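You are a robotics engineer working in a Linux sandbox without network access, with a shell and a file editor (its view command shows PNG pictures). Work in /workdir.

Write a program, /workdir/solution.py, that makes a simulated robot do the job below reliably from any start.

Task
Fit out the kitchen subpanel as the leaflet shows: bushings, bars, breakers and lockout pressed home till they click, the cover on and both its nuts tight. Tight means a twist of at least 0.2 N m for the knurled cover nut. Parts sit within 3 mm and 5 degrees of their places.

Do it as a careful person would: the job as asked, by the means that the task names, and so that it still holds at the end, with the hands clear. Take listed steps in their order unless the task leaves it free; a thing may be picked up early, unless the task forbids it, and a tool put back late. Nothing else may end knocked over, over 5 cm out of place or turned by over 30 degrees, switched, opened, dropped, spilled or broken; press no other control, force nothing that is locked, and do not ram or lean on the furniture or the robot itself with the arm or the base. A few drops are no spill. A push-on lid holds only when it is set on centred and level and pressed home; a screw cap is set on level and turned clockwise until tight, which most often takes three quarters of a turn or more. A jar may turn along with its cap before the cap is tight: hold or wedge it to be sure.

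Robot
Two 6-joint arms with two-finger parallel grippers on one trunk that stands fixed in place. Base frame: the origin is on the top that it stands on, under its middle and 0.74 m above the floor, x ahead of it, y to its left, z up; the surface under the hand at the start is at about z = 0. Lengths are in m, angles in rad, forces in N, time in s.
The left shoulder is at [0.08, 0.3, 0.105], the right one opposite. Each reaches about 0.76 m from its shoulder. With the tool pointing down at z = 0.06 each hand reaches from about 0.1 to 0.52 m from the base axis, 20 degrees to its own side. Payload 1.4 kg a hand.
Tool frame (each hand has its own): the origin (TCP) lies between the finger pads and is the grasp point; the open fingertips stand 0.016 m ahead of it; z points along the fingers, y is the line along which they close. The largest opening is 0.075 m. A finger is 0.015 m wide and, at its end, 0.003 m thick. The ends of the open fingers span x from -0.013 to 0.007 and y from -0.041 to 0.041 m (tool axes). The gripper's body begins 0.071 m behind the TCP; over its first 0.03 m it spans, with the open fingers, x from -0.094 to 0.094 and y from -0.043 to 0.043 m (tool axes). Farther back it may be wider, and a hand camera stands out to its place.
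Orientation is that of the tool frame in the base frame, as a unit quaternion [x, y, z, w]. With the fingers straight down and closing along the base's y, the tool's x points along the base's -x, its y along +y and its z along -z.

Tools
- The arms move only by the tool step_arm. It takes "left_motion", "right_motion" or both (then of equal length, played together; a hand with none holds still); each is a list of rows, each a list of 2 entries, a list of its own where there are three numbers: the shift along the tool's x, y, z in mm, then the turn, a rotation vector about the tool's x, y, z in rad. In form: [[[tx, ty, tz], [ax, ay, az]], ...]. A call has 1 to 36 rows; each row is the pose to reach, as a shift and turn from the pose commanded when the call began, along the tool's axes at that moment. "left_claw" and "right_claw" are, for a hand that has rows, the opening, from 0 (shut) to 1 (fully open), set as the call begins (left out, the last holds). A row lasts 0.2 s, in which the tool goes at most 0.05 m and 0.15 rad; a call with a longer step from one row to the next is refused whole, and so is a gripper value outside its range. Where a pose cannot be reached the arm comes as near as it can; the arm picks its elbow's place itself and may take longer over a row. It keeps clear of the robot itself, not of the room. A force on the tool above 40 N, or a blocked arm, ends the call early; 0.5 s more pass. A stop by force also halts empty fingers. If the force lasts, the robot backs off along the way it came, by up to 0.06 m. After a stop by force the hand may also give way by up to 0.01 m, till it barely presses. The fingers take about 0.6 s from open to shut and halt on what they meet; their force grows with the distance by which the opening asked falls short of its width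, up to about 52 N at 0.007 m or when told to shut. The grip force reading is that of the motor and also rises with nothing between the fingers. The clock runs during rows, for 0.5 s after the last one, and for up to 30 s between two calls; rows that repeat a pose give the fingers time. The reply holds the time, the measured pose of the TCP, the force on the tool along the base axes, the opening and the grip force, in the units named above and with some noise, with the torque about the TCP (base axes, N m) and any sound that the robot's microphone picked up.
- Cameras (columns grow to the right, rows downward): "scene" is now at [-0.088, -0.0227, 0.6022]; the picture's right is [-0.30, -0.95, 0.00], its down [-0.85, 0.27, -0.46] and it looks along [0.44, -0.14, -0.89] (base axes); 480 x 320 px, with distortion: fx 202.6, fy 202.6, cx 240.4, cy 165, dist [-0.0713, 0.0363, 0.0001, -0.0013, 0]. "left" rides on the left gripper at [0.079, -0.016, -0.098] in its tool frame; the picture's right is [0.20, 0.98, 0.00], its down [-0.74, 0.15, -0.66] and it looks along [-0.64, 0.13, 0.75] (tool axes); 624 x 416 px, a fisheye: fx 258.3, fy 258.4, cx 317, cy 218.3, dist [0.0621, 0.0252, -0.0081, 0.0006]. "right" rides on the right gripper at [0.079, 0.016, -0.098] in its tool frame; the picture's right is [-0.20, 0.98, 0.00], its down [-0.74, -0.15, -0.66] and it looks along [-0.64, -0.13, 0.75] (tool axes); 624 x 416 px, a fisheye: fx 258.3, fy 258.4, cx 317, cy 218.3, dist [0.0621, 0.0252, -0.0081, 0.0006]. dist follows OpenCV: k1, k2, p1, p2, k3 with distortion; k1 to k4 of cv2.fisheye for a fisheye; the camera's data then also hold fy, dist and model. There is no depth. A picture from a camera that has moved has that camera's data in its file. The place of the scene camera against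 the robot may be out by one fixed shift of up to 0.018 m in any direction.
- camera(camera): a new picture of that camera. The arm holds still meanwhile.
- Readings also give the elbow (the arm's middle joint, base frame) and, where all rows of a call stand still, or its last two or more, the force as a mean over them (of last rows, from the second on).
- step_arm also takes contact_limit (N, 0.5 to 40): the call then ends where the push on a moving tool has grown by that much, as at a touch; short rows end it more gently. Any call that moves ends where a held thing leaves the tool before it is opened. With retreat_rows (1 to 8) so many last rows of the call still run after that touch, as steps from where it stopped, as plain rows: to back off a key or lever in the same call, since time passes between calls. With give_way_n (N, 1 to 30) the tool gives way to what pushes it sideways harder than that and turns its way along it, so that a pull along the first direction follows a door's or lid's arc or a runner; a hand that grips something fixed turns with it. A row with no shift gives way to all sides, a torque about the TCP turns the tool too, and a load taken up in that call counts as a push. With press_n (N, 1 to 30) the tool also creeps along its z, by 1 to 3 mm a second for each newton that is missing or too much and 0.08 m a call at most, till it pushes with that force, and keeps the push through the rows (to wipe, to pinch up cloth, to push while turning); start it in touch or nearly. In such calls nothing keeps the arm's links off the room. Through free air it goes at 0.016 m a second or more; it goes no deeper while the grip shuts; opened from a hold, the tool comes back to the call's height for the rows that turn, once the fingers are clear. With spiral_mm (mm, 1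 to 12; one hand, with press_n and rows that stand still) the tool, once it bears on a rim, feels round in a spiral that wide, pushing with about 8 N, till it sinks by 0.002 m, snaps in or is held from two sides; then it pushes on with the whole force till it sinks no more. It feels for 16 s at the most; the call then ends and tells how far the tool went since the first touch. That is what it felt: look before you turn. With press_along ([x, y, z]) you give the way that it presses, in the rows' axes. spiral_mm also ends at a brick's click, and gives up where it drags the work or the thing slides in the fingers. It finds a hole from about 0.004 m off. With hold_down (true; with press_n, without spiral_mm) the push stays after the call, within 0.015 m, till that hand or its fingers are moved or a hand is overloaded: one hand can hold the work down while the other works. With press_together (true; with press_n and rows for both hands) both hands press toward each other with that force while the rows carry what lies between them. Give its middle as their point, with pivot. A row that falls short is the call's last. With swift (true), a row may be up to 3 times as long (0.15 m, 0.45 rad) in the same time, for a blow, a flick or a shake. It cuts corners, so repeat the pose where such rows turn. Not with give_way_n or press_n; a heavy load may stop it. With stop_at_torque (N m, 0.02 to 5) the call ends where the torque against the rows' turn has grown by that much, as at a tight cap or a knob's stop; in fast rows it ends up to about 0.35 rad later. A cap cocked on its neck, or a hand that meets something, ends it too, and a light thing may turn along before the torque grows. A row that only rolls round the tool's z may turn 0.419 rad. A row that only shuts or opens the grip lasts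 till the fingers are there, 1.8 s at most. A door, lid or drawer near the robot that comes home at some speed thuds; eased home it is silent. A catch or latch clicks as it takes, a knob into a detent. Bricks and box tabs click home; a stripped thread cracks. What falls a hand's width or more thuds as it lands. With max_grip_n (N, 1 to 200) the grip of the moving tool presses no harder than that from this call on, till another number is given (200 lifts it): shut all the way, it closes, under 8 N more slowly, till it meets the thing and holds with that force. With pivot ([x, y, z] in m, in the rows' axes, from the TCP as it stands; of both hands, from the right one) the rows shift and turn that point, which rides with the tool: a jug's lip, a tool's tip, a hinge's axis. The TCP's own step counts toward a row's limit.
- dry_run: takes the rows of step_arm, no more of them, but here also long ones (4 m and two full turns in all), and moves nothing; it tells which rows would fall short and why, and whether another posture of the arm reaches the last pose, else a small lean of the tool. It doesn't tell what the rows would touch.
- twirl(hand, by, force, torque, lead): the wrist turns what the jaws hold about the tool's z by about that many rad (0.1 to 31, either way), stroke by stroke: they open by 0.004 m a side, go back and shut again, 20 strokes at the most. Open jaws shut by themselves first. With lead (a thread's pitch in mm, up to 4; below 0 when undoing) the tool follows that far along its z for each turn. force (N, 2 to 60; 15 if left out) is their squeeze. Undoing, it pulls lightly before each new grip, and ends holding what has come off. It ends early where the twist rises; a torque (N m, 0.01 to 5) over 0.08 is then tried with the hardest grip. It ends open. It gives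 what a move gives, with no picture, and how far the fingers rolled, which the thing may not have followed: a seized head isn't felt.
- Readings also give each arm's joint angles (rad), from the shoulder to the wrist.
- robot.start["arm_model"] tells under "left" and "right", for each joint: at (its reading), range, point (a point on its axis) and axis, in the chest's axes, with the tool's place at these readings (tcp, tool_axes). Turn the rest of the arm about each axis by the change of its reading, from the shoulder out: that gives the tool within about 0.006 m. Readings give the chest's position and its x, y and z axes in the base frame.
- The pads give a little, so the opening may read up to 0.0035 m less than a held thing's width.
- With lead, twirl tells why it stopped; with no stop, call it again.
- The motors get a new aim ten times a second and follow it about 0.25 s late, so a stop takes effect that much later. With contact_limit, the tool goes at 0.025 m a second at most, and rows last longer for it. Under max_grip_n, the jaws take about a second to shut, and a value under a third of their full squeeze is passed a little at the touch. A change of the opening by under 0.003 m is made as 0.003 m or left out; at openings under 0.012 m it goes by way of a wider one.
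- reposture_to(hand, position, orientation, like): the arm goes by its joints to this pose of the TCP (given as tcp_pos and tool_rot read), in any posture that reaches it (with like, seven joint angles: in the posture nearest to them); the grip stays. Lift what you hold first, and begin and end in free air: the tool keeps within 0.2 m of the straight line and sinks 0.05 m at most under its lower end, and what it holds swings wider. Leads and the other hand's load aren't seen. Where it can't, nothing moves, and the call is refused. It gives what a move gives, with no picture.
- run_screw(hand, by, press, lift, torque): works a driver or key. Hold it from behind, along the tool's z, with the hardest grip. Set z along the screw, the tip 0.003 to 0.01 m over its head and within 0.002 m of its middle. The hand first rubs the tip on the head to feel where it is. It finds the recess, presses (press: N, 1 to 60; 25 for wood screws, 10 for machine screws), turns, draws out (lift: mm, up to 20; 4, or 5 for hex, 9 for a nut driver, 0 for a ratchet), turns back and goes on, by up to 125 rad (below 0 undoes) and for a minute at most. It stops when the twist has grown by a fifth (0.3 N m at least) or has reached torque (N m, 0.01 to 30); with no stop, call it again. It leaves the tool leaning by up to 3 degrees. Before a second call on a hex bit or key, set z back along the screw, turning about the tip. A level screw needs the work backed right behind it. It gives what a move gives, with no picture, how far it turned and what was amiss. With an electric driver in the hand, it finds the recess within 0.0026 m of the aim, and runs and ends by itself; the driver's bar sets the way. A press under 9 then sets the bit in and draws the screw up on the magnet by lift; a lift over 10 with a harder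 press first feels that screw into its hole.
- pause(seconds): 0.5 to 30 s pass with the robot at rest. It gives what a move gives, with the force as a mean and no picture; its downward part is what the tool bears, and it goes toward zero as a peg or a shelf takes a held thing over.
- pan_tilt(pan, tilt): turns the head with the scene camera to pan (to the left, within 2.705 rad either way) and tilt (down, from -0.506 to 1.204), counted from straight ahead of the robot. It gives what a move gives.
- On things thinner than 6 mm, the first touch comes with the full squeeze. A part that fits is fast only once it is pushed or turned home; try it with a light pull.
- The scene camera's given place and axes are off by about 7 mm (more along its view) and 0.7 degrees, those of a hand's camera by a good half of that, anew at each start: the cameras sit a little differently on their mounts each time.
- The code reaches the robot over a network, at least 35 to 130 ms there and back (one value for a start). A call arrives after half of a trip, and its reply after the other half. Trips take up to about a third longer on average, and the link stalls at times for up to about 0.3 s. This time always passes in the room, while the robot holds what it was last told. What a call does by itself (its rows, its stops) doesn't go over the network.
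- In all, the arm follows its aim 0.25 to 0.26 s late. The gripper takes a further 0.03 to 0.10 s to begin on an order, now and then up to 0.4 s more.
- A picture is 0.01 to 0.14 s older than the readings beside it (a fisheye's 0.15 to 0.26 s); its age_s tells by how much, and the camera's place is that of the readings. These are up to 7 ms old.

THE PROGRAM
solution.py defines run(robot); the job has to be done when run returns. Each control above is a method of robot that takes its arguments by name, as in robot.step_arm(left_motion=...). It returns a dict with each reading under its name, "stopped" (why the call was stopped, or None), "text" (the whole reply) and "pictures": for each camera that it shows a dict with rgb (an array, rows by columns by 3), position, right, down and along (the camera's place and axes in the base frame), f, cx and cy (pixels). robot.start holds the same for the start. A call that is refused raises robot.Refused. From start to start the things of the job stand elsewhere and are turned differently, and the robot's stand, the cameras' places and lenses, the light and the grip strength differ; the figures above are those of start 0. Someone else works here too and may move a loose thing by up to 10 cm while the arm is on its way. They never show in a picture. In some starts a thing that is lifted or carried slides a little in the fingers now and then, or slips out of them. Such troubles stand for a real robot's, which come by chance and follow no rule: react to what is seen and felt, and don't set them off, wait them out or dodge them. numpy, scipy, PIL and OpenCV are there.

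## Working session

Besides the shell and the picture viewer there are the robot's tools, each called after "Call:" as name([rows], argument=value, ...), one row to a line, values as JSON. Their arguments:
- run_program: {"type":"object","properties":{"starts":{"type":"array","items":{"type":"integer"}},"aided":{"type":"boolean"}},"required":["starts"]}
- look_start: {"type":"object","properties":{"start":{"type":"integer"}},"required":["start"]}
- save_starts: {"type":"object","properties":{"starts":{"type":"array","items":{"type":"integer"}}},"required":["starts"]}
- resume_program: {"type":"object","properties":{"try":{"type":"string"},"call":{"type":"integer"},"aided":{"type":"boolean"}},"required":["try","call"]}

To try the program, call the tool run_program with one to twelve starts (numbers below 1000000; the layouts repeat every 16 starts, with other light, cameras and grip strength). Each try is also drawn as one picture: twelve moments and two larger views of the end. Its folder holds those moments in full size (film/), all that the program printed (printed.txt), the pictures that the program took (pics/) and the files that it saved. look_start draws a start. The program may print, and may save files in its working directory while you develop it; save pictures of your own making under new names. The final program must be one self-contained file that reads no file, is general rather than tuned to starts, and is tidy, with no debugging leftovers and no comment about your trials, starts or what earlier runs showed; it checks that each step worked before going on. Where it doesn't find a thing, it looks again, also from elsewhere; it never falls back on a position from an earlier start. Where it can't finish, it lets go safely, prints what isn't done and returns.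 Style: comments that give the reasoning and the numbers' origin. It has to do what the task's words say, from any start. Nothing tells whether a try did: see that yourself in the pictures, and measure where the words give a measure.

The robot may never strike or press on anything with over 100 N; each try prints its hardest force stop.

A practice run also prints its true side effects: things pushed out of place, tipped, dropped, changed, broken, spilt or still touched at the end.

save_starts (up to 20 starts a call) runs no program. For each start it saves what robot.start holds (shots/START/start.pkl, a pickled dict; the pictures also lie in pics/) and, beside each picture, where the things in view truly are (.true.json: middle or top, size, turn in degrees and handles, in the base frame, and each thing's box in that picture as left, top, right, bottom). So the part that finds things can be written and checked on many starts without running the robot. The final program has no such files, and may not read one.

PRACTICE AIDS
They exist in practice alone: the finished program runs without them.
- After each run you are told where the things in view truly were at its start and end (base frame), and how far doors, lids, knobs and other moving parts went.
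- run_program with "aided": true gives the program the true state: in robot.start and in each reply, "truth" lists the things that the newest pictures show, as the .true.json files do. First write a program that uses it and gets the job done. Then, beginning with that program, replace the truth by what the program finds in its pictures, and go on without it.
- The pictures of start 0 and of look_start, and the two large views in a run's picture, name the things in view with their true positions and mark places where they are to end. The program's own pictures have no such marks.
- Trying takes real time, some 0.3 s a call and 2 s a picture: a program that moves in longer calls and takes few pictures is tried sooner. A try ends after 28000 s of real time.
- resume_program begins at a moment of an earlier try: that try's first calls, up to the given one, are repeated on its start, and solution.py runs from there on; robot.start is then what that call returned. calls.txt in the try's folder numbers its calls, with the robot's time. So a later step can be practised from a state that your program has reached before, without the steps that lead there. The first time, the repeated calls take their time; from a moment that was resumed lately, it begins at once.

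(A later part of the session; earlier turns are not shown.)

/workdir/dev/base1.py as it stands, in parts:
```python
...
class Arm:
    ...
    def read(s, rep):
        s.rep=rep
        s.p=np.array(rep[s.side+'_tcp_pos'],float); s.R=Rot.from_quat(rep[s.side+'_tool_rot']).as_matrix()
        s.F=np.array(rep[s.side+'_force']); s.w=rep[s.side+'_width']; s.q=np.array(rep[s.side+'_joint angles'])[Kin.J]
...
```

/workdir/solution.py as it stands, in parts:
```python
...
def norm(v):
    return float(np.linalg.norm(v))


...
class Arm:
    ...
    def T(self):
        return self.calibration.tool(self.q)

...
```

```bash
cd /workdir && sed -n 1,330p src/j_job.py
```

```text
# ----------------------------------------------------------------------------
# Taking and setting down.
# ----------------------------------------------------------------------------

PADS = pose(UP * 12 * MM)  # where the pads bear on a part, in tool axes
GRIPPED = np.r_[np.array([1.5, 0.7, 0.7]) * MM, np.array([0.5, 0.5, 0.7]) * DEG]  # sigmas of a part's pose as it is gripped
SLIP = np.r_[np.array([0.9, 0.4, 3.5]) * MM, np.array([0.7, 3.5, 0.7]) * DEG]     # and of a slide, about PADS
CARRY = CRUISE - 15 * MM   # a part's foot at this height is above the breakers that stand about
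# To rake a part in, the hand lies on its side, which keeps the camera off the bench: the lean (rad),
# and the opening that lifts the hand's body clear while the lower finger does the work.
RAKES = [(0.0, 0.0), (0.3, 0.0), (0.6, 0.0), (0.7, 0.0), (0.8, 0.0), (0.9, 0.025), (1.0, 0.05), (1.1, FULL_OPENING)]


def holds(arm, grip):
    return -4.5 < arm.opening / MM - grip.width < 4.0  # the pads give by up to 3.5 mm


def tips_height(T, opening):
    return apply(T, np.vstack(finger_points(opening)))[:, 2].min()


class Handler(Explorer):
    def look_aside(self, part):
        """Looks at a part in a tight spot from wherever it shows best, and keeps its pose against the box."""
        world, others = self.world, self.world.things(part)
        stations = [(arm, q) for arm in self.arms for yaw in np.arange(0, 360, 20) * DEG
                    if (q := vantage(arm, part.middle, yaw, 0.2, self.obstacles(arm))) is not None]
        if not stations:
            return
        arm, q = max(stations, key=lambda s: (1 + 0.3 * (s[0] is self.out))
                     * len(s[0].view_of(self.robot.start["pictures"][s[0].side], s[1]).outline(part, others)[0]))
        self.go(arm, q, FULL_OPENING)
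        view = arm.look()
        world.update(view)
        box = world.see_box(arm, view) if part.seen_in is view else None
        if box is not None:
            T, sight = inv(box) @ part.T, (part.middle - view.place[:3, 3]) @ box[:3, :3]
            part.by_box = T if world.in_box(part) else shifted(T, -sight * part.at(T).foot / sight[2])  # both stand on the bench
            part.T = settled(part.kind, world.box.T @ part.by_box)
            dev_print("  aside", T[:3, 3], part.by_box[:3, 3])  #DEV

    def locate(self, arm, part):
        """Looks, and tells whether the part's pose is now known in this view: by itself, or by way of the box."""
        view, before = arm.look(), part.T
        self.world.update(view)
        if part not in self.world.loose:
            raise Trouble(f"the {part.kind} isn't where it was")
        if part.seen_in is not view:
            box = None if part.by_box is None else self.world.see_box(arm, view)
            if box is None:
                dev_print("  UNSEEN", part.kind)  #DEV
                return False
            part.T = settled(part.kind, box @ part.by_box)
        if not MARKS[part.kind].period and part.T[2, 2] * before[2, 2] > 0.999:  # a round part's turn means nothing
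            part.T = pose(part.T[:3, 3], before[:3, :3])
        return True

    def hover(self, arm, part, then):
        """Chooses a grasp and looks from high above it and again from close by, since the part may
        have been moved.  Returns the grasp, and how far above it the hand is."""
        grasp, unseen = None, 0
        for _ in range(8):
            before = part.T
            if grasp is None:
                grasp, height = best_grasp(arm, part, self.obstacles(arm, part), then), None
                if grasp is None:
                    raise Trouble(f"the {part.kind} can't be gripped where it is")
            grip, T = grasp.grip, part.T @ grasp.reach
            opening, high = opening_for(grip, grip.play), max(CRUISE - part.foot - grip.low * MM, (grip.top - grip.low + 14) * MM)
            low = high if high < 55 * MM else (grip.top - grip.low + 14) * MM
            if height is None:
                try:
                    self.go(arm, above(arm, T, high), max(opening, WIDE))
                except Trouble:
                    part.shunned.append(T)
                    raise
                height = high
            else:
                arm.free_move(climb(arm, T, height, low))
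                height = low
            if not self.locate(arm, part):
                part.shunned.append(T)
                grasp, unseen = None, unseen + 1
                if unseen == 2:
                    self.look_aside(part)
                continue
            shift = twist_to(before, part.T)
            dev_print("  pick", arm.side, part.kind, round(height / MM), (shift * TW).round(1), "z", round(part.foot / MM, 1), "cost", round(grasp.cost, 2), "lean", round(np.arccos(-grasp.hold[2, 2]), 2), round(norm(twist_to(grasp.hold, grasp.reach)[3:]), 2), "play", grip.play, grip.x)  #DEV
            if norm(shift[:3]) > 15 * MM or norm(shift[3:]) > 10 * DEG \
                    or awkwardness(arm, part.T @ grasp.reach, opening, self.obstacles(arm, part), margin=0.3) == np.inf:
                grasp = None
            elif height == low:
                return grasp, height
        self.world.loose = [other for other in self.world.loose if other is not part]
        raise Trouble(f"the {part.kind} can't be made out")

    def feel_bench(self, arm, part, T, opening):
        """One picture tells a small part's distance only to some mm.  A light touch on the bench
        beside it tells its height, and with that where along the line of sight it is."""
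        drop = tips_height(T, opening) - part.foot
        if abs(part.foot) > 12 * MM or awkwardness(arm, raised(T, -drop), opening, self.obstacles(arm, part), margin=0.3) == np.inf:
            return
        arm.line(raised(T, 10 * MM - drop), pace=0.3, rest=0)
        arm.touch(4, 19 * MM)
        rise = tips_height(arm.T, opening) - part.foot
        dev_print("  bench", round(rise / MM, 1), arm.force)  #DEV
        if abs(rise) > 8.5 * MM:
            self.back_off(arm, opening)
            raise Trouble(f"the fingers don't get down beside the {part.kind}")
        sight = part.middle - part.seen_in.place[:3, 3]
        part.T = shifted(part.T, sight * rise / sight[2])

    def grip_part(self, arm, part, grasp, height):
        """From that height above the grasp, goes down and shuts the fingers.  Returns the pose aimed at."""
        grip, T = grasp.grip, part.T @ grasp.reach
        opening, start = opening_for(grip, grip.play), (grip.top - grip.low + 5) * MM
        arm.free_move(climb(arm, T, height, start), opening, rest=0)
        arm.settle(arm.calibration.tool(above(arm, T, start)), TIPS, 1.0 * MM)
        if grip.low < 16 and part.kind != "cover":
            self.feel_bench(arm, part, T, opening)
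        T = raised(part.T @ grasp.reach, 6 * MM * grip.rests)
        arm.line(T, pace=0.3, rest=0)
        arm.settle(T, TIPS, 0.8 * MM)
        if grip.rests:
            arm.touch(4, 12 * MM)
        dev_print("  at grasp", (arm.T[:3, 3] - (part.T @ grasp.reach)[:3, 3]).round(4) * 1000, arm.force)  #DEV
        arm.grip(0.0, max_grip_n=200)
        dev_print("  gripped", round(arm.opening / MM, 1), grip.width, (arm.T[:3, 3] - (part.T @ grasp.reach)[:3, 3]).round(4) * 1000, arm.force)  #DEV
        if not holds(arm, grip):
            self.back_off(arm, opening)
            raise Trouble(f"the fingers missed the {part.kind}")
        return T

    def pick(self, arm, part, then):
        """Grips a part and lifts it.  `then` tells for each grasp the cost of what is to follow."""
        dev_tag("pick")  #DEV
        self.last_seen = part.middle
        try:
            grasp, height = self.hover(arm, part, then)
            T = self.grip_part(arm, part, grasp, height)
        except Trouble:
            part.shunned.append(arm.T)
            raise
        self.world.loose.remove(part)
        # The pads centre the part between them; along them it stays where the hand came to stand.
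        hold = grasp.hold if grasp.grip.rests else moved(grasp.hold, twist_to(T, arm.T) * (1, 0, 1, 0, 1, 0))
        arm.held, arm.grasp, self.last_seen = Thing(part.kind, inv(hold)), grasp, part.middle
        shown = self.note_hold(arm)
        arm.free_move(climb(arm, arm.T, 0, max(CARRY - part.foot, 20 * MM), arm.held.T[:3, 3]), rest=0)
        if not shown:
            self.note_hold(arm)

    def note_hold(self, arm):
        """Keeps how the part looks in the fingers, best while it still stands where it was seen.
        Returns whether most of it showed."""
        view, pads, part = arm.look(), arm.T @ PADS, arm.held.at(arm.T @ arm.held.T)
        fit = view.fit(part, self.world.things(), spread_for(arm.held.T, GRIPPED), (4, 3, 2, 2))
        dev_print("    hold", round(fit.share, 2), fit.count, (twist_to(pads, fit.T @ inv(part.T) @ pads) * TW).round(1))  #DEV
        if fit.share > 0.6 and fit.count >= 25:
            part.T = fit.T
        P, *looks = view.edges_on(part, self.world.things())
        arm.held.T, arm.as_gripped = inv(arm.T) @ part.T, (inv(pads) @ part.T, [apply(inv(pads) @ part.T, P)] + looks)
        return fit.count >= 0.6 * len(view.outline(part, [])[0])

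    def see_held(self, arm, view):
        """Measures how far the part has slid along the pads or turned between them since it was gripped."""
        if not holds(arm, arm.grasp.grip):
            raise Trouble(f"the {arm.held.kind} has slipped out")
        (first, edges), pads = arm.as_gripped, arm.T @ PADS

        def outline(T):
            shown = view.shows(apply(T, edges[0]))
            return [column[shown] for column in edges]

        fit = view.adjust(arm.T @ arm.held.T @ inv(first), SLIP, outline, (2, 2))
        wide = max((view.adjust(moved(pads, np.array(guess) * SLIP), SLIP, outline, (10, 6, 4, 2, 2))
                    for guess in ((0, 0, 0, 0, 0, 0), (0, 0, 2, 0, 0, 0), (0, 0, 0, 0, 2, 0), (0, 0, 0, 0, -2, 0))), key=lambda f: f.share)
        dev_print("    held", fit.count, *(f"{f.share:.2f} {(twist_to(pads, f.T) * TW)[[0, 2, 4]].round(1)}" for f in (fit, wide)), round(arm.opening / MM, 1))  #DEV
        fit = wide if wide.share > fit.share + 0.05 else fit
        if fit.share < 0.4:
            raise Trouble(f"the {arm.held.kind} isn't seen in the fingers")
        # Under a pixel is the measure's own scatter.
        motion = np.linalg.norm(view.pixel(apply(fit.T, edges[0])) - view.pixel(apply(pads, edges[0])), axis=1).mean()
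        arm.held.T = inv(arm.T) @ (fit.T if motion > 1.0 else pads) @ first
        if motion > 1.0: dev_print("    SLID", round(motion, 1), (twist_to(pads, fit.T) * TW)[[0, 2, 4]].round(1))  #DEV

    def back_off(self, arm, opening):
        """Lets go and rises straight up."""
        arm.held = None
        arm.grip(opening)
        arm.free_move(climb(arm, arm.T, 0, max(25 * MM, CRUISE + 5 * MM - apply(arm.T, TIPS)[2])))

    def free_spots(self, outline, near):
        """Poses on the bench, nearest to a point first, with a finger's room all round these points."""
        things = self.world.things()
        sides = [np.linspace(a, b, 2 + int((b - a) / 0.016)) for a, b in zip(outline.min(0)[:2], outline.max(0)[:2])]
        skirt = np.pad(grid(*sides), ((0, 0), (0, 2)), constant_values=0.012)
        spots = CELLS[on_bench(CELLS[:, :2] + 0.06) & on_bench(CELLS[:, :2] - 0.06)]
        feet = np.array([arm.chain.base for arm in self.arms] + [SHAPES["mast"].middle * (1, 1, 0)])  # a hand needs room by these
        spots = [spot for spot in spots if spot[0] > 0.13 and np.linalg.norm(feet - spot, axis=1).min() > 0.18]
        for (x, y, _), yaw in itertools.product(sorted(spots, key=lambda spot: norm(spot[:2] - near[:2])), sorted(range(-150, 181, 30), key=abs)):
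            if clearance(placed(T := flat(x, y, yaw * DEG), skirt), things) > 0.016:
                yield T

    def plan_setting_down(self, arm, then):
        """The held part's poses as it is let go and after that: as nearly upright as can be, and easy for the right hand."""
        kind, grasp, hold, best = arm.held.kind, arm.grasp, inv(arm.held.T), (np.inf, None, None)
        between = (self.world.box.T[:3, 3] + arm.chain.base) / 2
        options = RELEASES[kind][:1] if grasp.grip.yaws else itertools.chain(
            *(releases_for(arm, kind, T, grasp.grip) for T in (hold, grasp.hold)))
        for release in itertools.islice(options, 6):
            outline, tried = np.vstack([apply(T, arm.held.shape.points) for T in (release.T, release.rest)]), 0
            for T in self.free_spots(outline, between):
                hand, there = T @ release.T @ hold, Thing(kind, T @ release.rest)
                folded = max(0, -1.8 - arm.solve(hand)[2])  # with the elbow bent much more, the wrist meets the arm's base
                cost = folded + awkwardness(arm, hand, opening_for(grasp.grip, 6), self.obstacles(arm), 15 * MM) if folded < 0.4 else np.inf
                if cost < best[0] and above(arm, hand, CARRY, arm.held.middle) is not None \
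                        and (again := best_grasp(self.right, there, self.obstacles(self.right), ferrying if there.tipped else then, best[0] - cost)):
                    best = (cost + again.cost, T @ release.T, there.T)
                tried += best[0] < np.inf
                if best[0] < 0.45 + 1.8 * there.tipped or tried > 900:
                    break
            if best[0] < np.inf:
                dev_print("  set down at", best[1][:3, 3], "up", best[1][2, :3].round(2), round(best[0], 2), arm.solve(best[1] @ hold).round(2))  #DEV
                return best[1:]
        raise Trouble(f"there is no room to set the {kind} down")

    def set_down(self, arm, then):
        dev_tag("set down")  #DEV
        kind, grip, foot = arm.held.kind, arm.grasp.grip, arm.held.middle
        place, rest = self.plan_setting_down(arm, then)
        self.go(arm, above(arm, place @ inv(arm.held.T), CARRY, foot))
        view = arm.look()
        try:
            self.see_held(arm, view)
        except Trouble:  # however it hangs in the fingers, it is best off on the bench
            if not holds(arm, grip):
                raise
        self.world.update(view, [arm.held.at(arm.T @ arm.held.T)])
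        T = place @ inv(arm.held.T)
        if clearance(placed(T, arm.hand(held=arm.held)), self.world.loose) < 3 * MM or not clears_bench(arm.hand(), raised(T, 8 * MM)):
            raise Trouble(f"something is in the {kind}'s way")
        arm.free_move(climb(arm, T, CARRY, 12 * MM, foot))
        arm.touch(4, 24 * MM)
        dev_print("  down", (twist_to(place, arm.T @ arm.held.T) * TW).round(1), arm.force)  #DEV
        arm.look()  #DEV
        part = Thing(kind, shifted(rest, (arm.T @ arm.held.T - place)[:3, 3]))
        part.facing, part.unsure = 1.0, not grip.yaws
        self.world.loose.append(part)
        if abs(T[2, 1]) > 0.4:  # a bar that leans on the lower finger sinks with it, and then slides off it
            arm.held = None
            for opening in np.linspace(arm.opening, FULL_OPENING, 5)[1:]:
                arm.grip(opening, 0.4)
                arm.look()  #DEV
            arm.line(shifted(arm.T, -np.sign(T[2, 1]) * unit(T[:3, 1] * (1, 1, 0)) * 25 * MM), pace=0.15)
            arm.look()  #DEV
        self.back_off(arm, max(arm.opening, opening_for(grip, 6)))
        return part

    def plan_rake(self, arm, part):
        """The hand's pose with a fingertip just behind the part, that fingertip, the opening and the way to go; or None."""
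        others, out = self.obstacles(arm, part), np.r_[outward(arm, part.middle), 0]
        body = np.c_[apply(part.T, part.shape.points), np.zeros(len(part.shape.points))]
        needed = min(5 * MM, clearance(body, others) - 0.3 * MM)
        turns = sorted(np.arange(-165, 181, 15) * DEG, key=abs)
        for under, turn, length in itertools.product((1.6, np.inf), turns, (0.06, 0.09, 0.04)):  # best to an easy grasp
            back = rot(UP * turn) @ out
            way = -length * back
            if min(clearance(body + np.r_[way * f, 0], others) for f in (0.1, 0.25, 0.5, 0.75, 1)) < needed:
                continue
            behind = part.middle + back * (((body[:, :3] - part.middle) @ back).max() + 5 * MM)
            behind[2] = body[:, 2].max() - 4 * MM
            for x, (lean, opening), side in itertools.product((0, 4 * MM), RAKES, (1, -1)):
                R = hand_down(math.atan2(back[1], back[0]) + side * np.pi / 2, lean * back[:2])
                tip = np.array([x, -np.sign(R[2, 1]) * (opening / 2 + FINGER[0, 4]), TIP])
                T = pose(behind - R @ tip, R)
                if all(awkwardness(arm, shifted(T, way * f), opening, others, 10 * MM) < np.inf for f in (0, 0.5, 1)) \
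                        and above(arm, T, CARRY, tip) is not None:
                    there = part.at(shifted(part.T, way))
                    if any(best_grasp(hand, there, self.obstacles(hand, part), ferrying, under) for hand in self.arms):
                        return T, tip, opening, way
                    break
        return None

    def rake(self, arm, part):
        """Draws a low part that no grip gets at to where one does, under a fingertip that bears lightly on its far edge."""
        dev_tag("rake")  #DEV
        self.last_seen = part.middle
        for height in (CARRY, 25 * MM, None):
            plan = self.plan_rake(arm, part)
            if plan is None:
                raise Trouble(f"the {part.kind} can't be drawn out")
            T, tip, opening, way = plan
            dev_print("  rake", arm.side, part.T[:3, 3], arm.solve(T).round(2), tip, opening, way)  #DEV
            if height:
                self.go(arm, above(arm, T, height, tip), opening)
                self.locate(arm, part)
        arm.line(raised(T, 9 * MM), opening)
        arm.settle(raised(T, 9 * MM), tip)
        arm.touch(4, 18 * MM)
        dev_print("  rake on", ((apply(arm.T, tip) - apply(T, tip)) * 1000).round(1), arm.force)  #DEV
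        arm.look()  #DEV
        start = arm.calibration.tool(arm.chain.solve(arm.aim) - arm.bias)
        arm.press(3, arm.rows_to(shifted(start, way), 0.12))
        dev_print("  raked", ((apply(arm.T, tip) - apply(T, tip)) * 1000).round(1), arm.force)  #DEV
        arm.look()  #DEV
        part.T, part.by_box, part.shunned = shifted(part.T, way), None, []
        self.back_off(arm, opening)
        self.world.update(arm.look())


# ----------------------------------------------------------------------------
# Doing the job.
# ----------------------------------------------------------------------------

ATTEMPTS = 8
MISHAPS = (Trouble, ValueError, IndexError, cv2.error)  # a fit on a useless picture may also fail in the numbers
STROKE = 225 * DEG  # as far as the wrist rolls, and five of the eight flats as which a nut's knurl grips
PECKS = [(1, 0), (-1, 0), (0, 1), (0, -1), (2, 0), (-2, 0), (1, 1), (-1, -1), (1, -1), (-1, 1), (0, 0)]
THREAD = 6 * MM     # a nut that is set on its stud stands this far above the cover; a turn takes it down 1 mm


class Job(Handler):
    def cost_of_fitting(self, step):
        """For the right hand: a function from a grasp to the cost of fitting the part with it."""
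        known, places = {}, same_places(step.kind, self.world.box.T @ step.seat)

        def cost(grasp):
```

```bash
cd /workdir && sed -n 331,620p src/j_job.py
```

```text
            hold = grasp.hold if MARKS[step.kind].period else flat(0, 0, -facing(grasp.hold)) @ grasp.hold
            key = (grasp.grip, tuple(hold.round(4).ravel()))
            if key not in known:  # a pinch is only for turning a part over, and a nut is turned about the tool's z
                known[key] = np.inf if not grasp.grip.yaws or step.kind == "nut" and hold[2, 2] > -0.999 else best_place(
                    self.right, step.kind, hold, grasp.grip, places, self.obstacles(self.right), step.stops[-1])[0]
            return known[key]
        return cost

    def fetch(self, step):
        """Gets a part for this step into the right hand, by way of a nearer spot if need be."""
        world, then = self.world, self.cost_of_fitting(step)
        ways = [(self.right, then), (self.right, ferrying), (self.left, ferrying)]
        looked = False
        for _ in range(6):
            if not world.of_kind(step.kind):
                self.seek(step.kind)
            # One that has come to lie in the box would be in the way of the others.
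            parts = [part for part in world.of_kind(step.kind) if world.in_box(part)] or world.of_kind(step.kind)
            if not parts:
                raise Trouble(f"no {step.kind} is to be seen")
            plans = [(grasp.cost, part, arm, after) for part in parts for arm, after in ways
                     if (grasp := best_grasp(arm, part, self.obstacles(arm, part), after))]
            if plans:
                _, part, arm, after = min(plans, key=lambda plan: plan[0])
                self.pick(arm, part, after)
                if after is then:
                    return
                part = self.set_down(arm, then)
                if not part.tipped:
                    return self.pick(self.right, part, then)
                continue
            self.last_seen = parts[0].middle
            if not looked:  # a few mm may make the difference
                for part in parts:
                    self.look_aside(part)
                looked = True
                continue
            rakes = [(norm(part.middle - arm.chain.base), arm, part) for part in parts
                     for arm in self.arms if part.kind in LOW_PARTS and self.plan_rake(arm, part)]
            if not rakes:
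                break
            self.rake(*min(rakes, key=lambda plan: plan[0])[1:])
        world.loose = [part for part in world.loose if part.kind != step.kind]  # they may have been seen wrongly
        raise Trouble(f"no {step.kind} is within reach")

    def align(self, step):
        """Brings the held part to just above its seat.  One picture shows both it and the box, so
        what is left of the calibration's error drops out.  Returns where the seat seems to be."""
        arm, world = self.right, self.world
        dev_tag("align")  #DEV
        places = same_places(step.kind, world.box.T @ step.seat)
        cost, seat = best_place(arm, step.kind, inv(arm.held.T), arm.grasp.grip, places, self.obstacles(arm), step.stops[-1], 0.3)
        if cost == np.inf:
            raise Trouble(f"the {step.kind} can't be fitted as it is held")
        in_box, height = inv(world.box.T) @ seat, step.stops[0]
        self.go(arm, above(arm, seat @ inv(arm.held.T), height, arm.held.T[:3, 3]))
        for stop in step.stops:
            if stop != height:
                arm.free_move(climb(arm, seat @ inv(arm.held.T), height, stop, arm.held.T[:3, 3], 0.3))
                height = stop
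            for _ in range(3):
                view = arm.look()
                self.see_held(arm, view)
                box = world.see_box(arm, view, [arm.held.at(arm.T @ arm.held.T)])
                if box is None:
                    raise Trouble("the box isn't seen")
                seat, foot = box @ in_box, arm.held.T[:3, 3]
                off = twist_to(raised(seat, stop), arm.T @ arm.held.T)
                dev_print("  align", step.kind, round(stop / MM), (off * TW).round(1))  #DEV
                goal = above(arm, seat @ inv(arm.held.T), stop, foot)
                if goal is None:
                    raise Trouble(f"the {step.kind}'s seat is out of reach as it is held")
                arm.settle(arm.calibration.tool(goal), foot, 0.5 * MM)
                if norm(off[:2]) < (2.5 if stop == step.stops[-1] else 5) * MM:
                    break
        return seat

    def lower_into(self, step, seat):
        """Lowers the part till it bears on something.  If that is a rim, it is lifted and tried a little to the
        side: the wrist is too soft to slide it there.  Returns where the seat is found to be.
        Every rim is 7.5 mm or more above the seat, or 5 mm above the start of a nut's thread."""
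        arm, down, stop = self.right, -seat[:3, 2], step.stops[-1]
        dev_tag("press")  #DEV
        # The camera is least sure of the way that it faces, most of all along a bar.
        aside = flat(0, 0, facing(arm.T))[:3, :2] * (3.5 if step.kind in BARS else 2.2, 1.8) * MM
        place = seat
        for peck in PECKS:
            arm.touch(10 if step.kind in BARS else 5, stop + 4 * MM, down)
            if step.kind in BARS:  # with one end on the rim it tips between the pads
                self.see_held(arm, arm.look())
            off = twist_to(seat, arm.T @ arm.held.T)
            dev_print("  lowered", "(0, 0)" if place is seat else tuple(((place - seat)[:2, 3] / MM).round(1).tolist()), (off * TW).round(1), arm.force)  #DEV
            tipped = norm(off[3:5]) > 2.2 * DEG
            if arm.snapped or off[2] < (THREAD + 2.5 * MM if step.kind == "nut" else 5 * MM) and not tipped:
                return place
            if off[2] > stop - 0.5 * MM:
                raise Trouble(f"the {step.kind} meets something too soon")
            arm.look()  #DEV
            if step.kind in BARS and tipped:
                place = place @ pose((0, -np.sign(off[3]) * 2.5 * MM, 0))  # toward its low end
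            else:
                place = shifted(seat, aside @ peck)
            height = max(stop, off[2] + 3.5 * MM)
            arm.line(raised(arm.T, height - off[2]), rest=0)
            T = raised(place @ inv(arm.held.T), height)
            arm.line(T, rest=0)
            arm.settle(T, arm.held.T[:3, 3], 0.5 * MM)
        raise Trouble(f"the {step.kind} doesn't go in")

    def press_till_it_snaps(self, seat):
        """Pushes ever harder.  The controller's push ends at 30 N and a catch may need 45 N, so the
        last of it comes from aiming deeper, which the robot's own force stop bounds."""
        arm, down = self.right, -seat[:3, 2]
        for force in (14, 21, 30):
            if not arm.snapped:
                arm.press(force, arm.still(1.4), down)
                dev_print("  press", force, ((arm.T[:3, 3] - seat[:3, 3]) * 1000).round(1), arm.force, round(arm.opening / MM, 1))  #DEV
        for _ in range(3):
            if arm.snapped or arm.nudge(2 * MM * down):
                break
            dev_print("  nudge", ((arm.T[:3, 3] - seat[:3, 3]) * 1000).round(1), arm.force)  #DEV

    def press_from_above(self, step, seat):
        """With the fingertips on its top the part is free to find its own way down."""
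        arm, grip = self.right, PRESSES[step.kind]
        dev_tag("press top")  #DEV
        options = [(lean + awkwardness(arm, T, opening_for(grip, 0), self.obstacles(arm), 12 * MM), T) for yaw in grip.yaws
                   for lean in (0, 0.15, 0.3) for T in [seat @ grasp_of(grip, yaw * DEG, lean, 0).hold]]
        cost, T = min(options, key=lambda option: option[0])
        if cost == np.inf:
            raise Trouble(f"the fingers don't get at the {step.kind}'s top")
        self.go(arm, above(arm, T, 25 * MM), opening_for(grip, 0))
        arm.free_move(climb(arm, T, 25 * MM, 9 * MM, pace=0.3), rest=0)
        arm.settle(raised(T, 9 * MM), TIPS)
        arm.touch(5, 12 * MM)
        dev_print("  on top", (arm.T[:3, 3] - T[:3, 3]).round(4) * 1000, arm.force)  #DEV
        self.press_till_it_snaps(seat)
        arm.touch(3)
        self.back_off(arm, arm.opening)

    def tighten(self, seat):
        """Turns the nut clockwise, stroke by stroke, till it twice running resists with 0.33 N m: well over
        the 0.2 N m asked.  Under a 40 N grip the fingers would ride over the knurl at 0.7 N m."""
        arm = self.right
        dev_tag("tighten")  #DEV
        foot, opening = arm.held.T[:3, 3], opening_for(arm.grasp.grip, 7)
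        first = arm.T
        axis = flat(*apply(first, foot)[:2])
        middle = facing(first) - arm.q[5]  # the way the hand faces in the middle of its roll
        # After the first stroke the fingertips stay 5.5 mm above the cover, and the nut sinks between them.
        later = seat[2, 3] + 5.5 * MM - tips_height(first, opening)

        def at(turn, rise):
            return raised(axis @ flat(0, 0, middle + turn - facing(first)) @ inv(axis) @ first, rise)

        def rows(a, b, rises, step):
            n = 2 + int(abs(b - a) / step)
            return [arm.solve(at(*pair)) for pair in np.linspace((a, rises[0]), (b, rises[1]), n)[1:]] + [arm.solve(at(b, rises[1]))]

        arm.bias, rises, stops = np.zeros(6), (-1 * MM, -2 * MM), 0
        for _ in range(18):  # the thread's six turns take ten strokes
            began = wrap(facing(arm.T) - middle)
            stopped = arm.play(rows(began, -STROKE / 2, rises, 0.06 if stops else 0.135), stop_at_torque=0.33)
            ended = wrap(facing(arm.T) - middle)
            dev_print("  stroke", round(began, 2), round(ended, 2), (apply(inv(seat) @ arm.T, foot) * 1000).round(1), arm.force, arm.reply["right_torque"], round(arm.opening / MM, 1))  #DEV
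            if stopped and "torque" not in stopped:
                break
            stops = stops + 1 if stopped else 0
            if stops > 1 and began - ended < 0.7:
                return True
            if not stopped or ended < 0.8 - STROKE / 2:
                rises = (later + 0.6 * MM, later - 0.6 * MM)
                arm.grip(opening, 0.6)
                arm.play(rows(ended, STROKE / 2, (rises[1], rises[0]), 0.35), swift=True)
                arm.settle(at(STROKE / 2, rises[0]), foot, 1.5 * MM)
                arm.grip(0.0, 1.0, max_grip_n=40)
                if not holds(arm, arm.grasp.grip):
                    break
        return False

    def see_seated(self, step):
        """The part as it is seen at its seat, or None; and where the seat seems to be."""
        dev_tag("check")  #DEV
        arm, world = self.right, self.world
        seat = world.box.T @ step.seat
        for turn in (None, 0, 60, -60):
            if turn is not None:
                goal = vantage(arm, seat[:3, 3], yaw_of(seat) + turn * DEG, 0.2, self.obstacles(arm) + [Thing(step.kind, seat)])
                if goal is None:
                    continue
                self.go(arm, goal)
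            view = arm.look()
            box = world.see_box(arm, view, [Thing(step.kind, world.box.T @ step.seat)])
            if box is not None:
                seat = box @ step.seat
                fit = view.fit(Thing(step.kind, seat), [world.box.at(box)], spread_of(3, 4, 2, 3), (8, 5, 3, 2))
                dev_print("  check", round(fit.share, 2), fit.count, (twist_to(seat, fit.T) * TW).round(1))  #DEV
                if fit.share > 0.5 and fit.count >= FEW:
                    return Thing(step.kind, fit.T), seat
        return None, seat

    def fit_part(self, step):
        arm, world = self.right, self.world
        if not arm.held:
            self.fetch(step)
        arm.snapped, seat = False, self.align(step)
        dev_checkpoint("aligned")  #DEV
        seat = self.lower_into(step, seat)
        if step.kind == "nut":
            fast = self.tighten(seat)
        else:
            if step.kind in PRESSES:
                self.press_till_it_snaps(seat)
            arm.touch(3, down=-seat[:3, 2])
        self.back_off(arm, opening_for(arm.grasp.grip, RELEASE))
        part, seat = self.see_seated(step)
        if step.kind in PRESSES and part and not arm.snapped:
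            self.press_from_above(step, seat)
            part, seat = self.see_seated(step)
        off = twist_to(seat, part.T) if part else np.full(6, np.inf)
        in_place = norm(off[:2]) < 3.5 * MM and off[2] < 6 * MM and norm(off[3:5]) < 5 * DEG
        if not (arm.snapped if step.kind in PRESSES else in_place and (step.kind != "nut" or fast)):
            if part:
                world.loose.append(part)
            self.last_seen = seat[:3, 3]
            raise Trouble(f"the {step.kind} isn't home")
        dev_print("  DONE", step.kind, "in place", int(in_place))  #DEV
        world.add_to_box(step)
        arm.calibration.refit(world.box.T)

    def recover(self, step, keep):
        """After a trouble: gets the hand up, and empty unless it may keep the part for another try."""
        arm, self.world.upset = self.out, True
        dev_tag("recover")  #DEV
        arm.look()  #DEV
        if arm.held and holds(arm, arm.grasp.grip):
            part = arm.held.at(arm.T @ arm.held.T)
            arm.free_move(climb(arm, arm.T, 0, max(10 * MM, CARRY - part.foot), arm.held.middle))
            if not keep or arm is not self.right or not arm.grasp.grip.yaws:
                self.set_down(arm, self.cost_of_fitting(step))
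            return
        slipped = arm.held
        self.back_off(arm, max(arm.opening, 20 * MM) + 4 * MM)
        self.world.update(arm.look())
        if slipped:  # till it is found it may be in the way of anything
            self.last_seen = arm.T[:3, 3]
            self.seek(slipped.kind)

    def do(self, step):
        """After a trouble the same hold gets a second try; then the part is set down and taken anew."""
        for attempt in range(ATTEMPTS):
            try:
                if attempt:
                    dev_checkpoint("trouble")  #DEV
                    self.recover(step, keep=attempt % 2 == 1)
                return self.fit_part(step)
            except MISHAPS as trouble:
                dev_trouble(trouble)  #DEV
                why = trouble
        raise Trouble(why)

    def finish(self, step):
        """Sets down what is still held, and takes the hands clear."""
        for _ in range(3):
            try:
                if step:
                    self.recover(step, keep=False)
                return self.go(self.out, self.parked(self.out))
            except MISHAPS as trouble:
                dev_trouble(trouble)  #DEV
                print(f"The {self.out.side} arm didn't get clear: {trouble}.")


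def run(robot):
    job, step = Job(robot), None
    try:
        job.get_ready()
        for step in STEPS:
            job.do(step)
        step = None
        print("All parts are in, the cover is on, both nuts are tight and the lockout is on.")
    except MISHAPS as trouble:
        left = STEPS[len(job.world.fitted):]
        print(f"Stopped, as {trouble}.  Not fitted: {', '.join(step.kind for step in left)}.")
    if job.out:
        job.finish(step)
```

```bash
cd /workdir && cat dev/devlog.py dev/e6.py | head -150; cat dev/mk3.py; cat dev/t66.py
```

```text
import pickle as _pk, time as _time, os as _os
np.set_printoptions(suppress=True,linewidth=190,precision=3)
TW=np.array([1000]*3+[1/DEG]*3)
_LOG=[];_MOV=[];_N=[0];_TAG=['']; _JOB=[None]
def dev_tag(t): _TAG[0]=t
def dev_picture(arm,pic,view):
    j=_JOB[0]
    _LOG.append(dict(name=_TAG[0],pic=pic,side=arm.side,q=arm.q.copy(),w=arm.opening,cal=arm.calibration.values.copy(),place=view.place.copy(),T=arm.T,time=arm.reply.get('time'),held=arm.held and (arm.held.kind,arm.held.T.copy()),
        things=[(t.kind,t.T.copy()) for t in j.dev_things()] if j else []))
def dev_move(arm,args):
    r=arm.reply
    extra=[l for l in r['text'].split('\n') if l and not any(l.startswith(x) for x in ('left_','right_','time','chest','head','left joints allow','right joints allow'))]
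    _MOV.append(dict(tag=_TAG[0],side=arm.side,aim=arm.aim.copy(),q=arm.q.copy(),T=arm.T,bias=arm.bias.copy(),args={k:(len(v) if 'motion' in k else v) for k,v in args.items()},rep={k:v for k,v in r.items() if k not in('pictures','text')},extra=extra))
    extra=[l for l in extra if 'stops so far' not in l]
    if extra or r['stopped'] and 'contact_limit' not in args: dev_print('  note',arm.side,r['stopped'],extra)
def dev_print(*a):
    with open('dev.txt','a') as f: print(f"[{_MOV[-1]['rep']['time'] if _MOV else 0:.0f}s p{len(_LOG)} m{len(_MOV)}]",*a,file=f)
def dev_save(start=None):
    _pk.dump(_LOG,open('log.pkl','wb')); _pk.dump(_MOV,open('mov.pkl','wb'))
    if start is not None: _pk.dump(start,open('start.pkl','wb'))
def dev_candidate(*a): pass
class Counting:
    """robot proxy that counts calls like calls.txt does"""
    def __init__(self,robot,start=None,n=0): self._r=robot; self.start=start or robot.start; self.Refused=robot.Refused; self.n=n; self.truth=None
    def __getattr__(self,name):
        f=getattr(self._r,name)
        def call(**k):
            self.n+=1; r=f(**k)
            if r.get('truth') is not None: self.truth=r['truth']
            return r
        return call
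def dev_state(job):
    def arm(a): return dict(values=a.calibration.values,sightings=a.calibration.sightings,fingers=a.calibration.fingers,aim=a.aim,bias=a.bias,reply={k:v for k,v in a.reply.items() if k!='pictures'},
        held=a.held and (a.held.kind,a.held.T),grasp=a.grasp and (tuple(a.grasp.grip),)+tuple(a.grasp[1:]),as_gripped=a.as_gripped,guessed=a.aim_guessed)
    w=job.world
    return dict(arms={a.side:arm(a) for a in job.arms},box=w.box.T,leaflet=w.leaflet.T,fitted=[k for k,s in enumerate(STEPS) if any(s is d for d in w.fitted)],loose=[(p.kind,p.T,p.facing,p.unsure) for p in w.loose],last_seen=job.last_seen,upset=w.upset,out=job.out.side)
def dev_checkpoint(name=''):
    job=_JOB[0]; dev_print('  ckpt',job.robot.n,name); _pk.dump(dev_state(job),open(f'ckpt_{job.robot.n}.pkl','wb'))
def dev_restore(robot,run,call):
    d=f'/workdir/runs/{run}/'; s=_pk.load(open(d+f'ckpt_{call}.pkl','rb'))
    job=Job(Counting(robot,_pk.load(open(d+'start.pkl','rb')),call)); _JOB[0]=job; job.dev_things=lambda: job.world.things()
    for a in job.arms:
        e=s['arms'][a.side]; c=a.calibration; c.values,c.sightings,c.fingers=e['values'],e['sightings'],e['fingers']
        a.take({**e['reply'],'text':''}); a.aim,a.bias,a.as_gripped,a.aim_guessed=e['aim'],e['bias'],e['as_gripped'],e['guessed']
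        a.held=e['held'] and Thing(*e['held']); a.grasp=e['grasp'] and Grasp(Grip(*e['grasp'][0]),*e['grasp'][1:])
    w=job.world; w.box=Thing('box',s['box']); w.leaflet=Thing('leaflet',s['leaflet'])
    for k in s['fitted']: w.add_to_box(STEPS[k])
    for k,T,f,*u in s['loose']:
        t=Thing(k,T); t.facing=f; t.unsure=any(u); w.loose.append(t)
    job.last_seen=s.get('last_seen',job.last_seen)
    w.upset=s.get('upset',False)
    job.out=job.right if s['out']=='right' else job.left
    return job
def dev_truth(word):
    t=_JOB[0].robot.truth
    t=t.get('things',t) if isinstance(t,dict) else t or []
    return [{k:v for k,v in e.items() if k not in('box','name','size')} for e in t if word in e.get('name','')]
def dev_trouble(t):
    import traceback
    dev_print('TROUBLE',t if isinstance(t,Trouble) else ' | '.join(l.strip() for l in traceback.format_exc().split('\n')[-8:] if '^^' not in l))
import traceback
RESUME=None
def run(robot):
    if RESUME: job=dev_restore(robot,*RESUME)
    else: job=Job(Counting(robot)); _JOB[0]=job; job.dev_things=lambda: job.world.things()
    stp=None
    try:
        try:
            if not RESUME: job.get_ready()
            for k,stp in enumerate(STEPS):
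                if any(stp is d for d in job.world.fitted): continue
                dev_print('=====',k,stp.kind,'cpu',round(_time.process_time())); dev_checkpoint()
                job.do(stp)
            stp=None
        except MISHAPS as t: dev_print('GAVE UP',t if isinstance(t,Trouble) else traceback.format_exc())
        job.finish(stp)
        dev_print('FINISHED',len(job.world.fitted))
    except Exception: dev_print(traceback.format_exc())
    finally: dev_save(job.robot.start)
from lib import *
# set3: close views of loose bushings, nuts and lockouts
import re
out=[]
for run in ['019_start33','019_start34','019_start36','019_start47','021_start36','022_start33','023_start33','024_start101','024_start106','025_start114','025_start115','025_start120','025_start124']:
    log,arms,fitted=world_of(run,0)
    lines=open(f'/workdir/runs/{run}/dev.txt').read().split('\n')
    for l in lines:
        m=re.search(r' p(\d+) m\d+\]\s+(?:pick \w+|new|UNSEEN) (bushing|lockout|nut)',l)
        if not m: continue
        i=int(m.group(1))-1
        if i+1>=len(log): continue
        e=log[i]; v=view_from(arms,e); kind=m.group(2)
        after=[Thing(k,T) for k,T in log[i+1]['things']]; before=[Thing(k,T) for k,T in e['things']]
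        c=[t for t in after+before if t.kind==kind and v.shows(t.middle[None])[0]]
        if 'new' in l:
            xyz=np.array(re.search(r'\[([^\]]*)\] -?\d+ up',l).group(1).split(),float); c=sorted(c,key=lambda t:norm(t.T[:3,3]-xyz))
        else: c=sorted(c,key=lambda t:norm((t.middle-e['T'][:3,3])[:2]))
        if not c or norm(c[0].middle-v.place[:3,3])>0.33: continue
        t=c[0]; others=[(o.kind,o.T) for o in after if not(o.kind==kind and norm(o.middle-t.middle)<0.02)]
        out.append(dict(name=f"{run[1:3]}_{run[9:]}:{i}",pic=e['pic'],place=v.place,free=v.free,kind=kind,T=t.T,others=others,fitted=[k for p,k in fitted if p<=i]))
pickle.dump(out,open('/workdir/tmp/set3.pkl','wb')); print(len(out),[(k,sum(o['kind']==k for o in out)) for k in('bushing','nut','lockout')])
from lib import *
ims=[];names=[]
for n,(name,v,t,o) in enumerate(set3(sys.argv[1])):
    ims.append(crop_at(v,t.middle,int(sys.argv[2]),float(sys.argv[3]))); names.append(str(n))
tile(ims,int(sys.argv[4]),names=names)
```

```bash
cd /workdir && cat dev/lib.py; cat dev/ed.py; ls runs | tr '\n' ' '; df -h . | tail -1
```

```text
import os,sys,pickle,json,glob,time
os.environ['OMP_NUM_THREADS']='1'; os.environ['OPENBLAS_NUM_THREADS']='1'
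for _f in sorted(glob.glob('/workdir/src/*.py')): exec(compile(open(_f).read(),_f,'exec'))
np.set_printoptions(suppress=True,linewidth=190,precision=3)
TW=np.array([1000]*3+[1/DEG]*3)
NAME={'subpanel cover':'cover','cable bushing':'bushing','white neutral bar':'neutral','green ground bar':'ground','wide main breaker':'main','yellow topped breaker':'yellow','blue topped breaker':'blue','white topped breaker':'white','knurled cover nut':'nut'}
def start(s): return pickle.load(open(f'/workdir/shots/{s}/start.pkl','rb'))
def truth(s):
    th={}
    for c in ('scene','left','right'):
        for t in json.load(open(f'/workdir/shots/{s%16}/pics/000_{c}.true.json'))['things']:
            if t['name'] in NAME: th[(NAME[t['name']],tuple(t['centre']))]=t['yaw']+90
    return [Thing(k[0],flat(k[1][0],k[1][1],v*DEG)) for k,v in th.items()]
def draw(view,things,sc=2,gamma=0.75,pts=()):
    im=cv2.resize(view.rgb[...,::-1],None,fx=sc,fy=sc,interpolation=cv2.INTER_CUBIC); im=np.clip((np.maximum(im,0)/255.)**gamma*270,0,255).astype(np.uint8)
    for t in things:
        P=view.outline(t,[o for o in things if o is not t])[0]
        for u in view.pixel(apply(t.T,P)): cv2.circle(im,tuple(((u+0.5)*sc-0.5).round().astype(int)),1 if sc>3 else 0,(255,0,255),-1)
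    for u in pts: cv2.circle(im,tuple(((u+0.5)*sc-0.5).round().astype(int)),1 if sc>3 else 0,(0,255,255),-1)
    return np.ascontiguousarray(im[::-1,::-1] if view.lens.fisheye else im)
def tile(ims,cols,out='/workdir/tmp/a.png',names=None):
    ims=[np.ascontiguousarray(i) for i in ims]
    for i,n in zip(ims,names or []): cv2.putText(i,str(n),(4,14),0,0.5,(0,255,255),1)
    h=max(i.shape[0] for i in ims); w=max(i.shape[1] for i in ims)
    ims=[cv2.copyMakeBorder(i,0,h-i.shape[0],0,w-i.shape[1],0) for i in ims]
    while len(ims)%cols: ims.append(np.zeros_like(ims[0]))
    cv2.imwrite(out,np.vstack([np.hstack(ims[i:i+cols]) for i in range(0,len(ims),cols)]))
class FakeRobot:
    def __init__(self,st): self.start=st
def dev_picture(*a): pass
def dev_print(*a): print(*a)
def dev_tag(*a): pass
def dev_checkpoint(*a): pass
def dev_move(*a): pass
def load(run):
    d=glob.glob(f'/workdir/runs/{run}')[0]
    return pickle.load(open(d+'/log.pkl','rb')),pickle.load(open(d+'/mov.pkl','rb')),pickle.load(open(d+'/start.pkl','rb'))
def view_from(arms,e,cal=None):
    a=arms[e['side']]; a.q=e['q']; a.opening=e['w']; a.calibration.values=e['cal'] if cal is None else cal
    return a.view_of(e['pic'])
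def labelled():
    for e in pickle.load(open('/workdir/tmp/set.pkl','rb')):
        v=View(e['pic'],e['place']); v.free=e['free']
        loose=[]
        for k,T,sh in e['loose']:
            t=Thing(k,T); t.sh=sh; loose.append(t)
        yield e,v,[Thing(k,T) for k,T in e['fixed']],loose
def dev_candidate(*a): pass
def world_of(run,i):
    """the World at picture i: fitted steps are read from dev.txt"""
    import re
    log,mov,st=load(run); arms={k:Arm(FakeRobot(st),k) for k in ('left','right')}; return log,arms,fitted_at(run)
def fitted_at(run):
    import re
    out=[]; k=None
    for l in open(glob.glob(f'/workdir/runs/{run}')[0]+'/dev.txt'):
        if '=====' in l: k=int(l.split('=====')[1].split()[0])
        if 'DONE' in l: out.append((int(re.search(r' p(\d+)',l).group(1)),k))
    return out
def box_at(log,arms,fitted,i):
    w=World(list(arms.values())); w.box=Thing('box',log[min(i,len(log)-1)]['things'][0][1])
    for p,k in fitted:
        if p<=i: w.add_to_box(STEPS[k])
    return w
def residual_picture(v,t,others,sc=3,gamma=0.6,reach=3):
    im=draw(v,[],sc,gamma)[::-1,::-1].copy(); P,N,step,w=v.outline(t,others); uv=v.pixel(apply(t.T,P)); off,cl=v.find_edges(uv,N,step,reach)
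    for u,n,o,c in zip(uv,N,off,cl):
        p=tuple(((u+0.5)*sc-0.5).round().astype(int)); good=c>0.25 and abs(o)<0.9
        cv2.circle(im,p,1 if sc<5 else 2,(0,255,0) if good else (255,0,255) if c>0.25 else (0,0,255),-1)
        if c>0.25 and not good: cv2.line(im,p,tuple(((u+o*n+0.5)*sc-0.5).round().astype(int)),(255,255,0),1)
    return im[::-1,::-1].copy()
_BOXES={}
def box_shape(fitted):
    key=tuple(fitted)
    if key not in _BOXES:
        w=World([]); w.box=Thing('box',np.eye(4))
        for k in fitted: w.add_to_box(STEPS[k])
        _BOXES[key]=w.box.shape
    return _BOXES[key]
def set2():
    for e in pickle.load(open('/workdir/tmp/set2.pkl','rb')):
        v=View(e['pic'],e['place']); v.free=e['free']
        yield e,v,Thing('box',e['box'],box_shape(e['fitted'])),[Thing(*t) for t in e['things']],[Thing(*t) for t in e['held']]
def dev_trouble(t): print('TROUBLE',t)
def job_for(s):
    job=Job(FakeRobot(start(s))); w=job.world; b,l=pickle.load(open('/workdir/tmp/layouts2.pkl','rb'))[s]
    w.box,w.leaflet,w.loose=Thing('box',b),Thing('leaflet',l),truth(s); return job
def job_ckpt(run,call):
    g={}; exec(open('/workdir/dev/devlog.py').read().split('def dev_restore')[1].split('def dev_truth')[0].join(['def dev_restore','']),globals(),g)
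    globals().update(_pk=pickle,_JOB=[None],Counting=lambda r,st,n: FakeRobot(st))
    return g['dev_restore'](None,run,call)
def set3(kind):
    for e in pickle.load(open('/workdir/tmp/set3.pkl','rb')):
        if e['kind']!=kind: continue
        v=View(e['pic'],e['place']); v.free=e['free']
        yield e['name'],v,Thing(kind,e['T']),[Thing(k,T,box_shape(e['fitted']) if k=='box' else None) for k,T in e['others']]
def crop_at(v,X,half=26,sc=3):
    u=v.pixel(X[None])[0]; im=cv2.getRectSubPix(v.rgb[...,::-1].copy(),(2*half,2*half),(float(u[0]),float(u[1])))
    im=cv2.resize(im,None,fx=sc,fy=sc,interpolation=cv2.INTER_CUBIC); return np.clip((np.maximum(im,0)/255.)**0.75*270,0,255).astype(np.uint8)[::-1,::-1].copy()
def sub(f,a,b,n=1):
    f='/workdir/src/'+f; s=open(f).read(); assert s.count(a)>=1,(f,a); assert n==0 or s.count(a)==n,(f,a,s.count(a)); open(f,'w').write(s.replace(a,b))
def between(f,a,b,new):
    f='/workdir/src/'+f; s=open(f).read(); assert s.count(a)==1,(f,a,s.count(a)); i=s.index(a); j=s.index(b,i+1) if b else len(s); open(f,'w').write(s[:i]+new+s[j:])
002_start1 003_start0 004_start0 005_start0 006_start0 007_start12 007_start3 007_start6 007_start7 008_start3 008_start7 009_start10 009_start7 009_start9 010_start10 010_start7 010_start9 011_start7 012_start7 013_start14 013_start4 013_start5 014_start21 015_start21 016_start21 017_start30 017_start31 018_start31 019_start33 019_start34 019_start36 019_start47 020_start36 021_start36 022_start33 023_start33 024_start101 024_start106 025_start114 025_start115 025_start120 025_start124 /dev/vda        252G  7.1G   75G   9% /
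```

```bash
cd /workdir && cat > dev/final.sh <<'EOF'
#!/bin/bash
# final.sh : the program as delivered
cd /workdir; (cat dev/header.txt; cat src/*.py | grep -v '#DEV$') > solution.py; python -m py_compile solution.py && grep -c "dev_" solution.py; wc -l solution.py
EOF
cat > dev/header.txt <<'EOF'
"""Fits out the kitchen subpanel in the leaflet's order.

The arms' readings are degrees off, so nothing is done by them alone.  The hand cameras fit a model of
each part and of the box to the edges in their pictures; the box calibrates the arms, and the last
millimetres are felt.  The right hand does the fitting, and the left hands over what it can't reach.
A part counts as done only when its catch was heard, or it is seen in its place and its nut resists.
"""
EOF
chmod +x dev/final.sh; dev/final.sh
sed -i "s/xyz=np.array(re.search(r'\\\\\[(\[^\\\\\]\]\*)\\\\\] -?\\\\d+ up',l)/XX/" dev/mk3.py
python - <<'EOF'
s=open('/workdir/dev/mk3.py').read()
import re
a=s.index("            xyz=")
b=s.index("; c=sorted(c,key=lambda t:norm(t.T[:3,3]-xyz))")
s=s[:a]+"            xyz=np.array(l.split('new')[1].split('[')[1].split(']')[0].split(),float)"+s[b:]
open('/workdir/dev/mk3.py','w').write(s)
EOF
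cd dev && time python mk3.py
```

```text
0
2389 solution.pyTraceback (most recent call last):
  File "<stdin>", line 3, in <module>
ValueError: substring not found
  File "/workdir/dev/mk3.py", line 17
    XX.group(1).split(),float); c=sorted(c,key=lambda t:norm(t.T[:3,3]-xyz))
                             ^
SyntaxError: unmatched ')'

real	0m0.029s
user	0m0.023s
sys	0m0.004s
```

```bash
cd /workdir && python - <<'EOF'
s=open('/workdir/dev/mk3.py').read()
s=s.replace("XX.group(1).split(),float)","xyz=np.array(l.split('new')[1].split('[')[1].split(']')[0].split(),float)")
open('/workdir/dev/mk3.py','w').write(s)
EOF
cd dev && sed -n 15,19p mk3.py && time python mk3.py && python t66.py lockout 30 2.2 11
```

```text
        c=[t for t in after+before if t.kind==kind and v.shows(t.middle[None])[0]]
        if 'new' in l:
            xyz=np.array(l.split('new')[1].split('[')[1].split(']')[0].split(),float); c=sorted(c,key=lambda t:norm(t.T[:3,3]-xyz))
        else: c=sorted(c,key=lambda t:norm((t.middle-e['T'][:3,3])[:2]))
        if not c or norm(c[0].middle-v.place[:3,3])>0.33: continue
346 [('bushing', 208), ('nut', 67), ('lockout', 71)]
real	0m5.577s
user	0m2.290s
sys	0m2.226s
```

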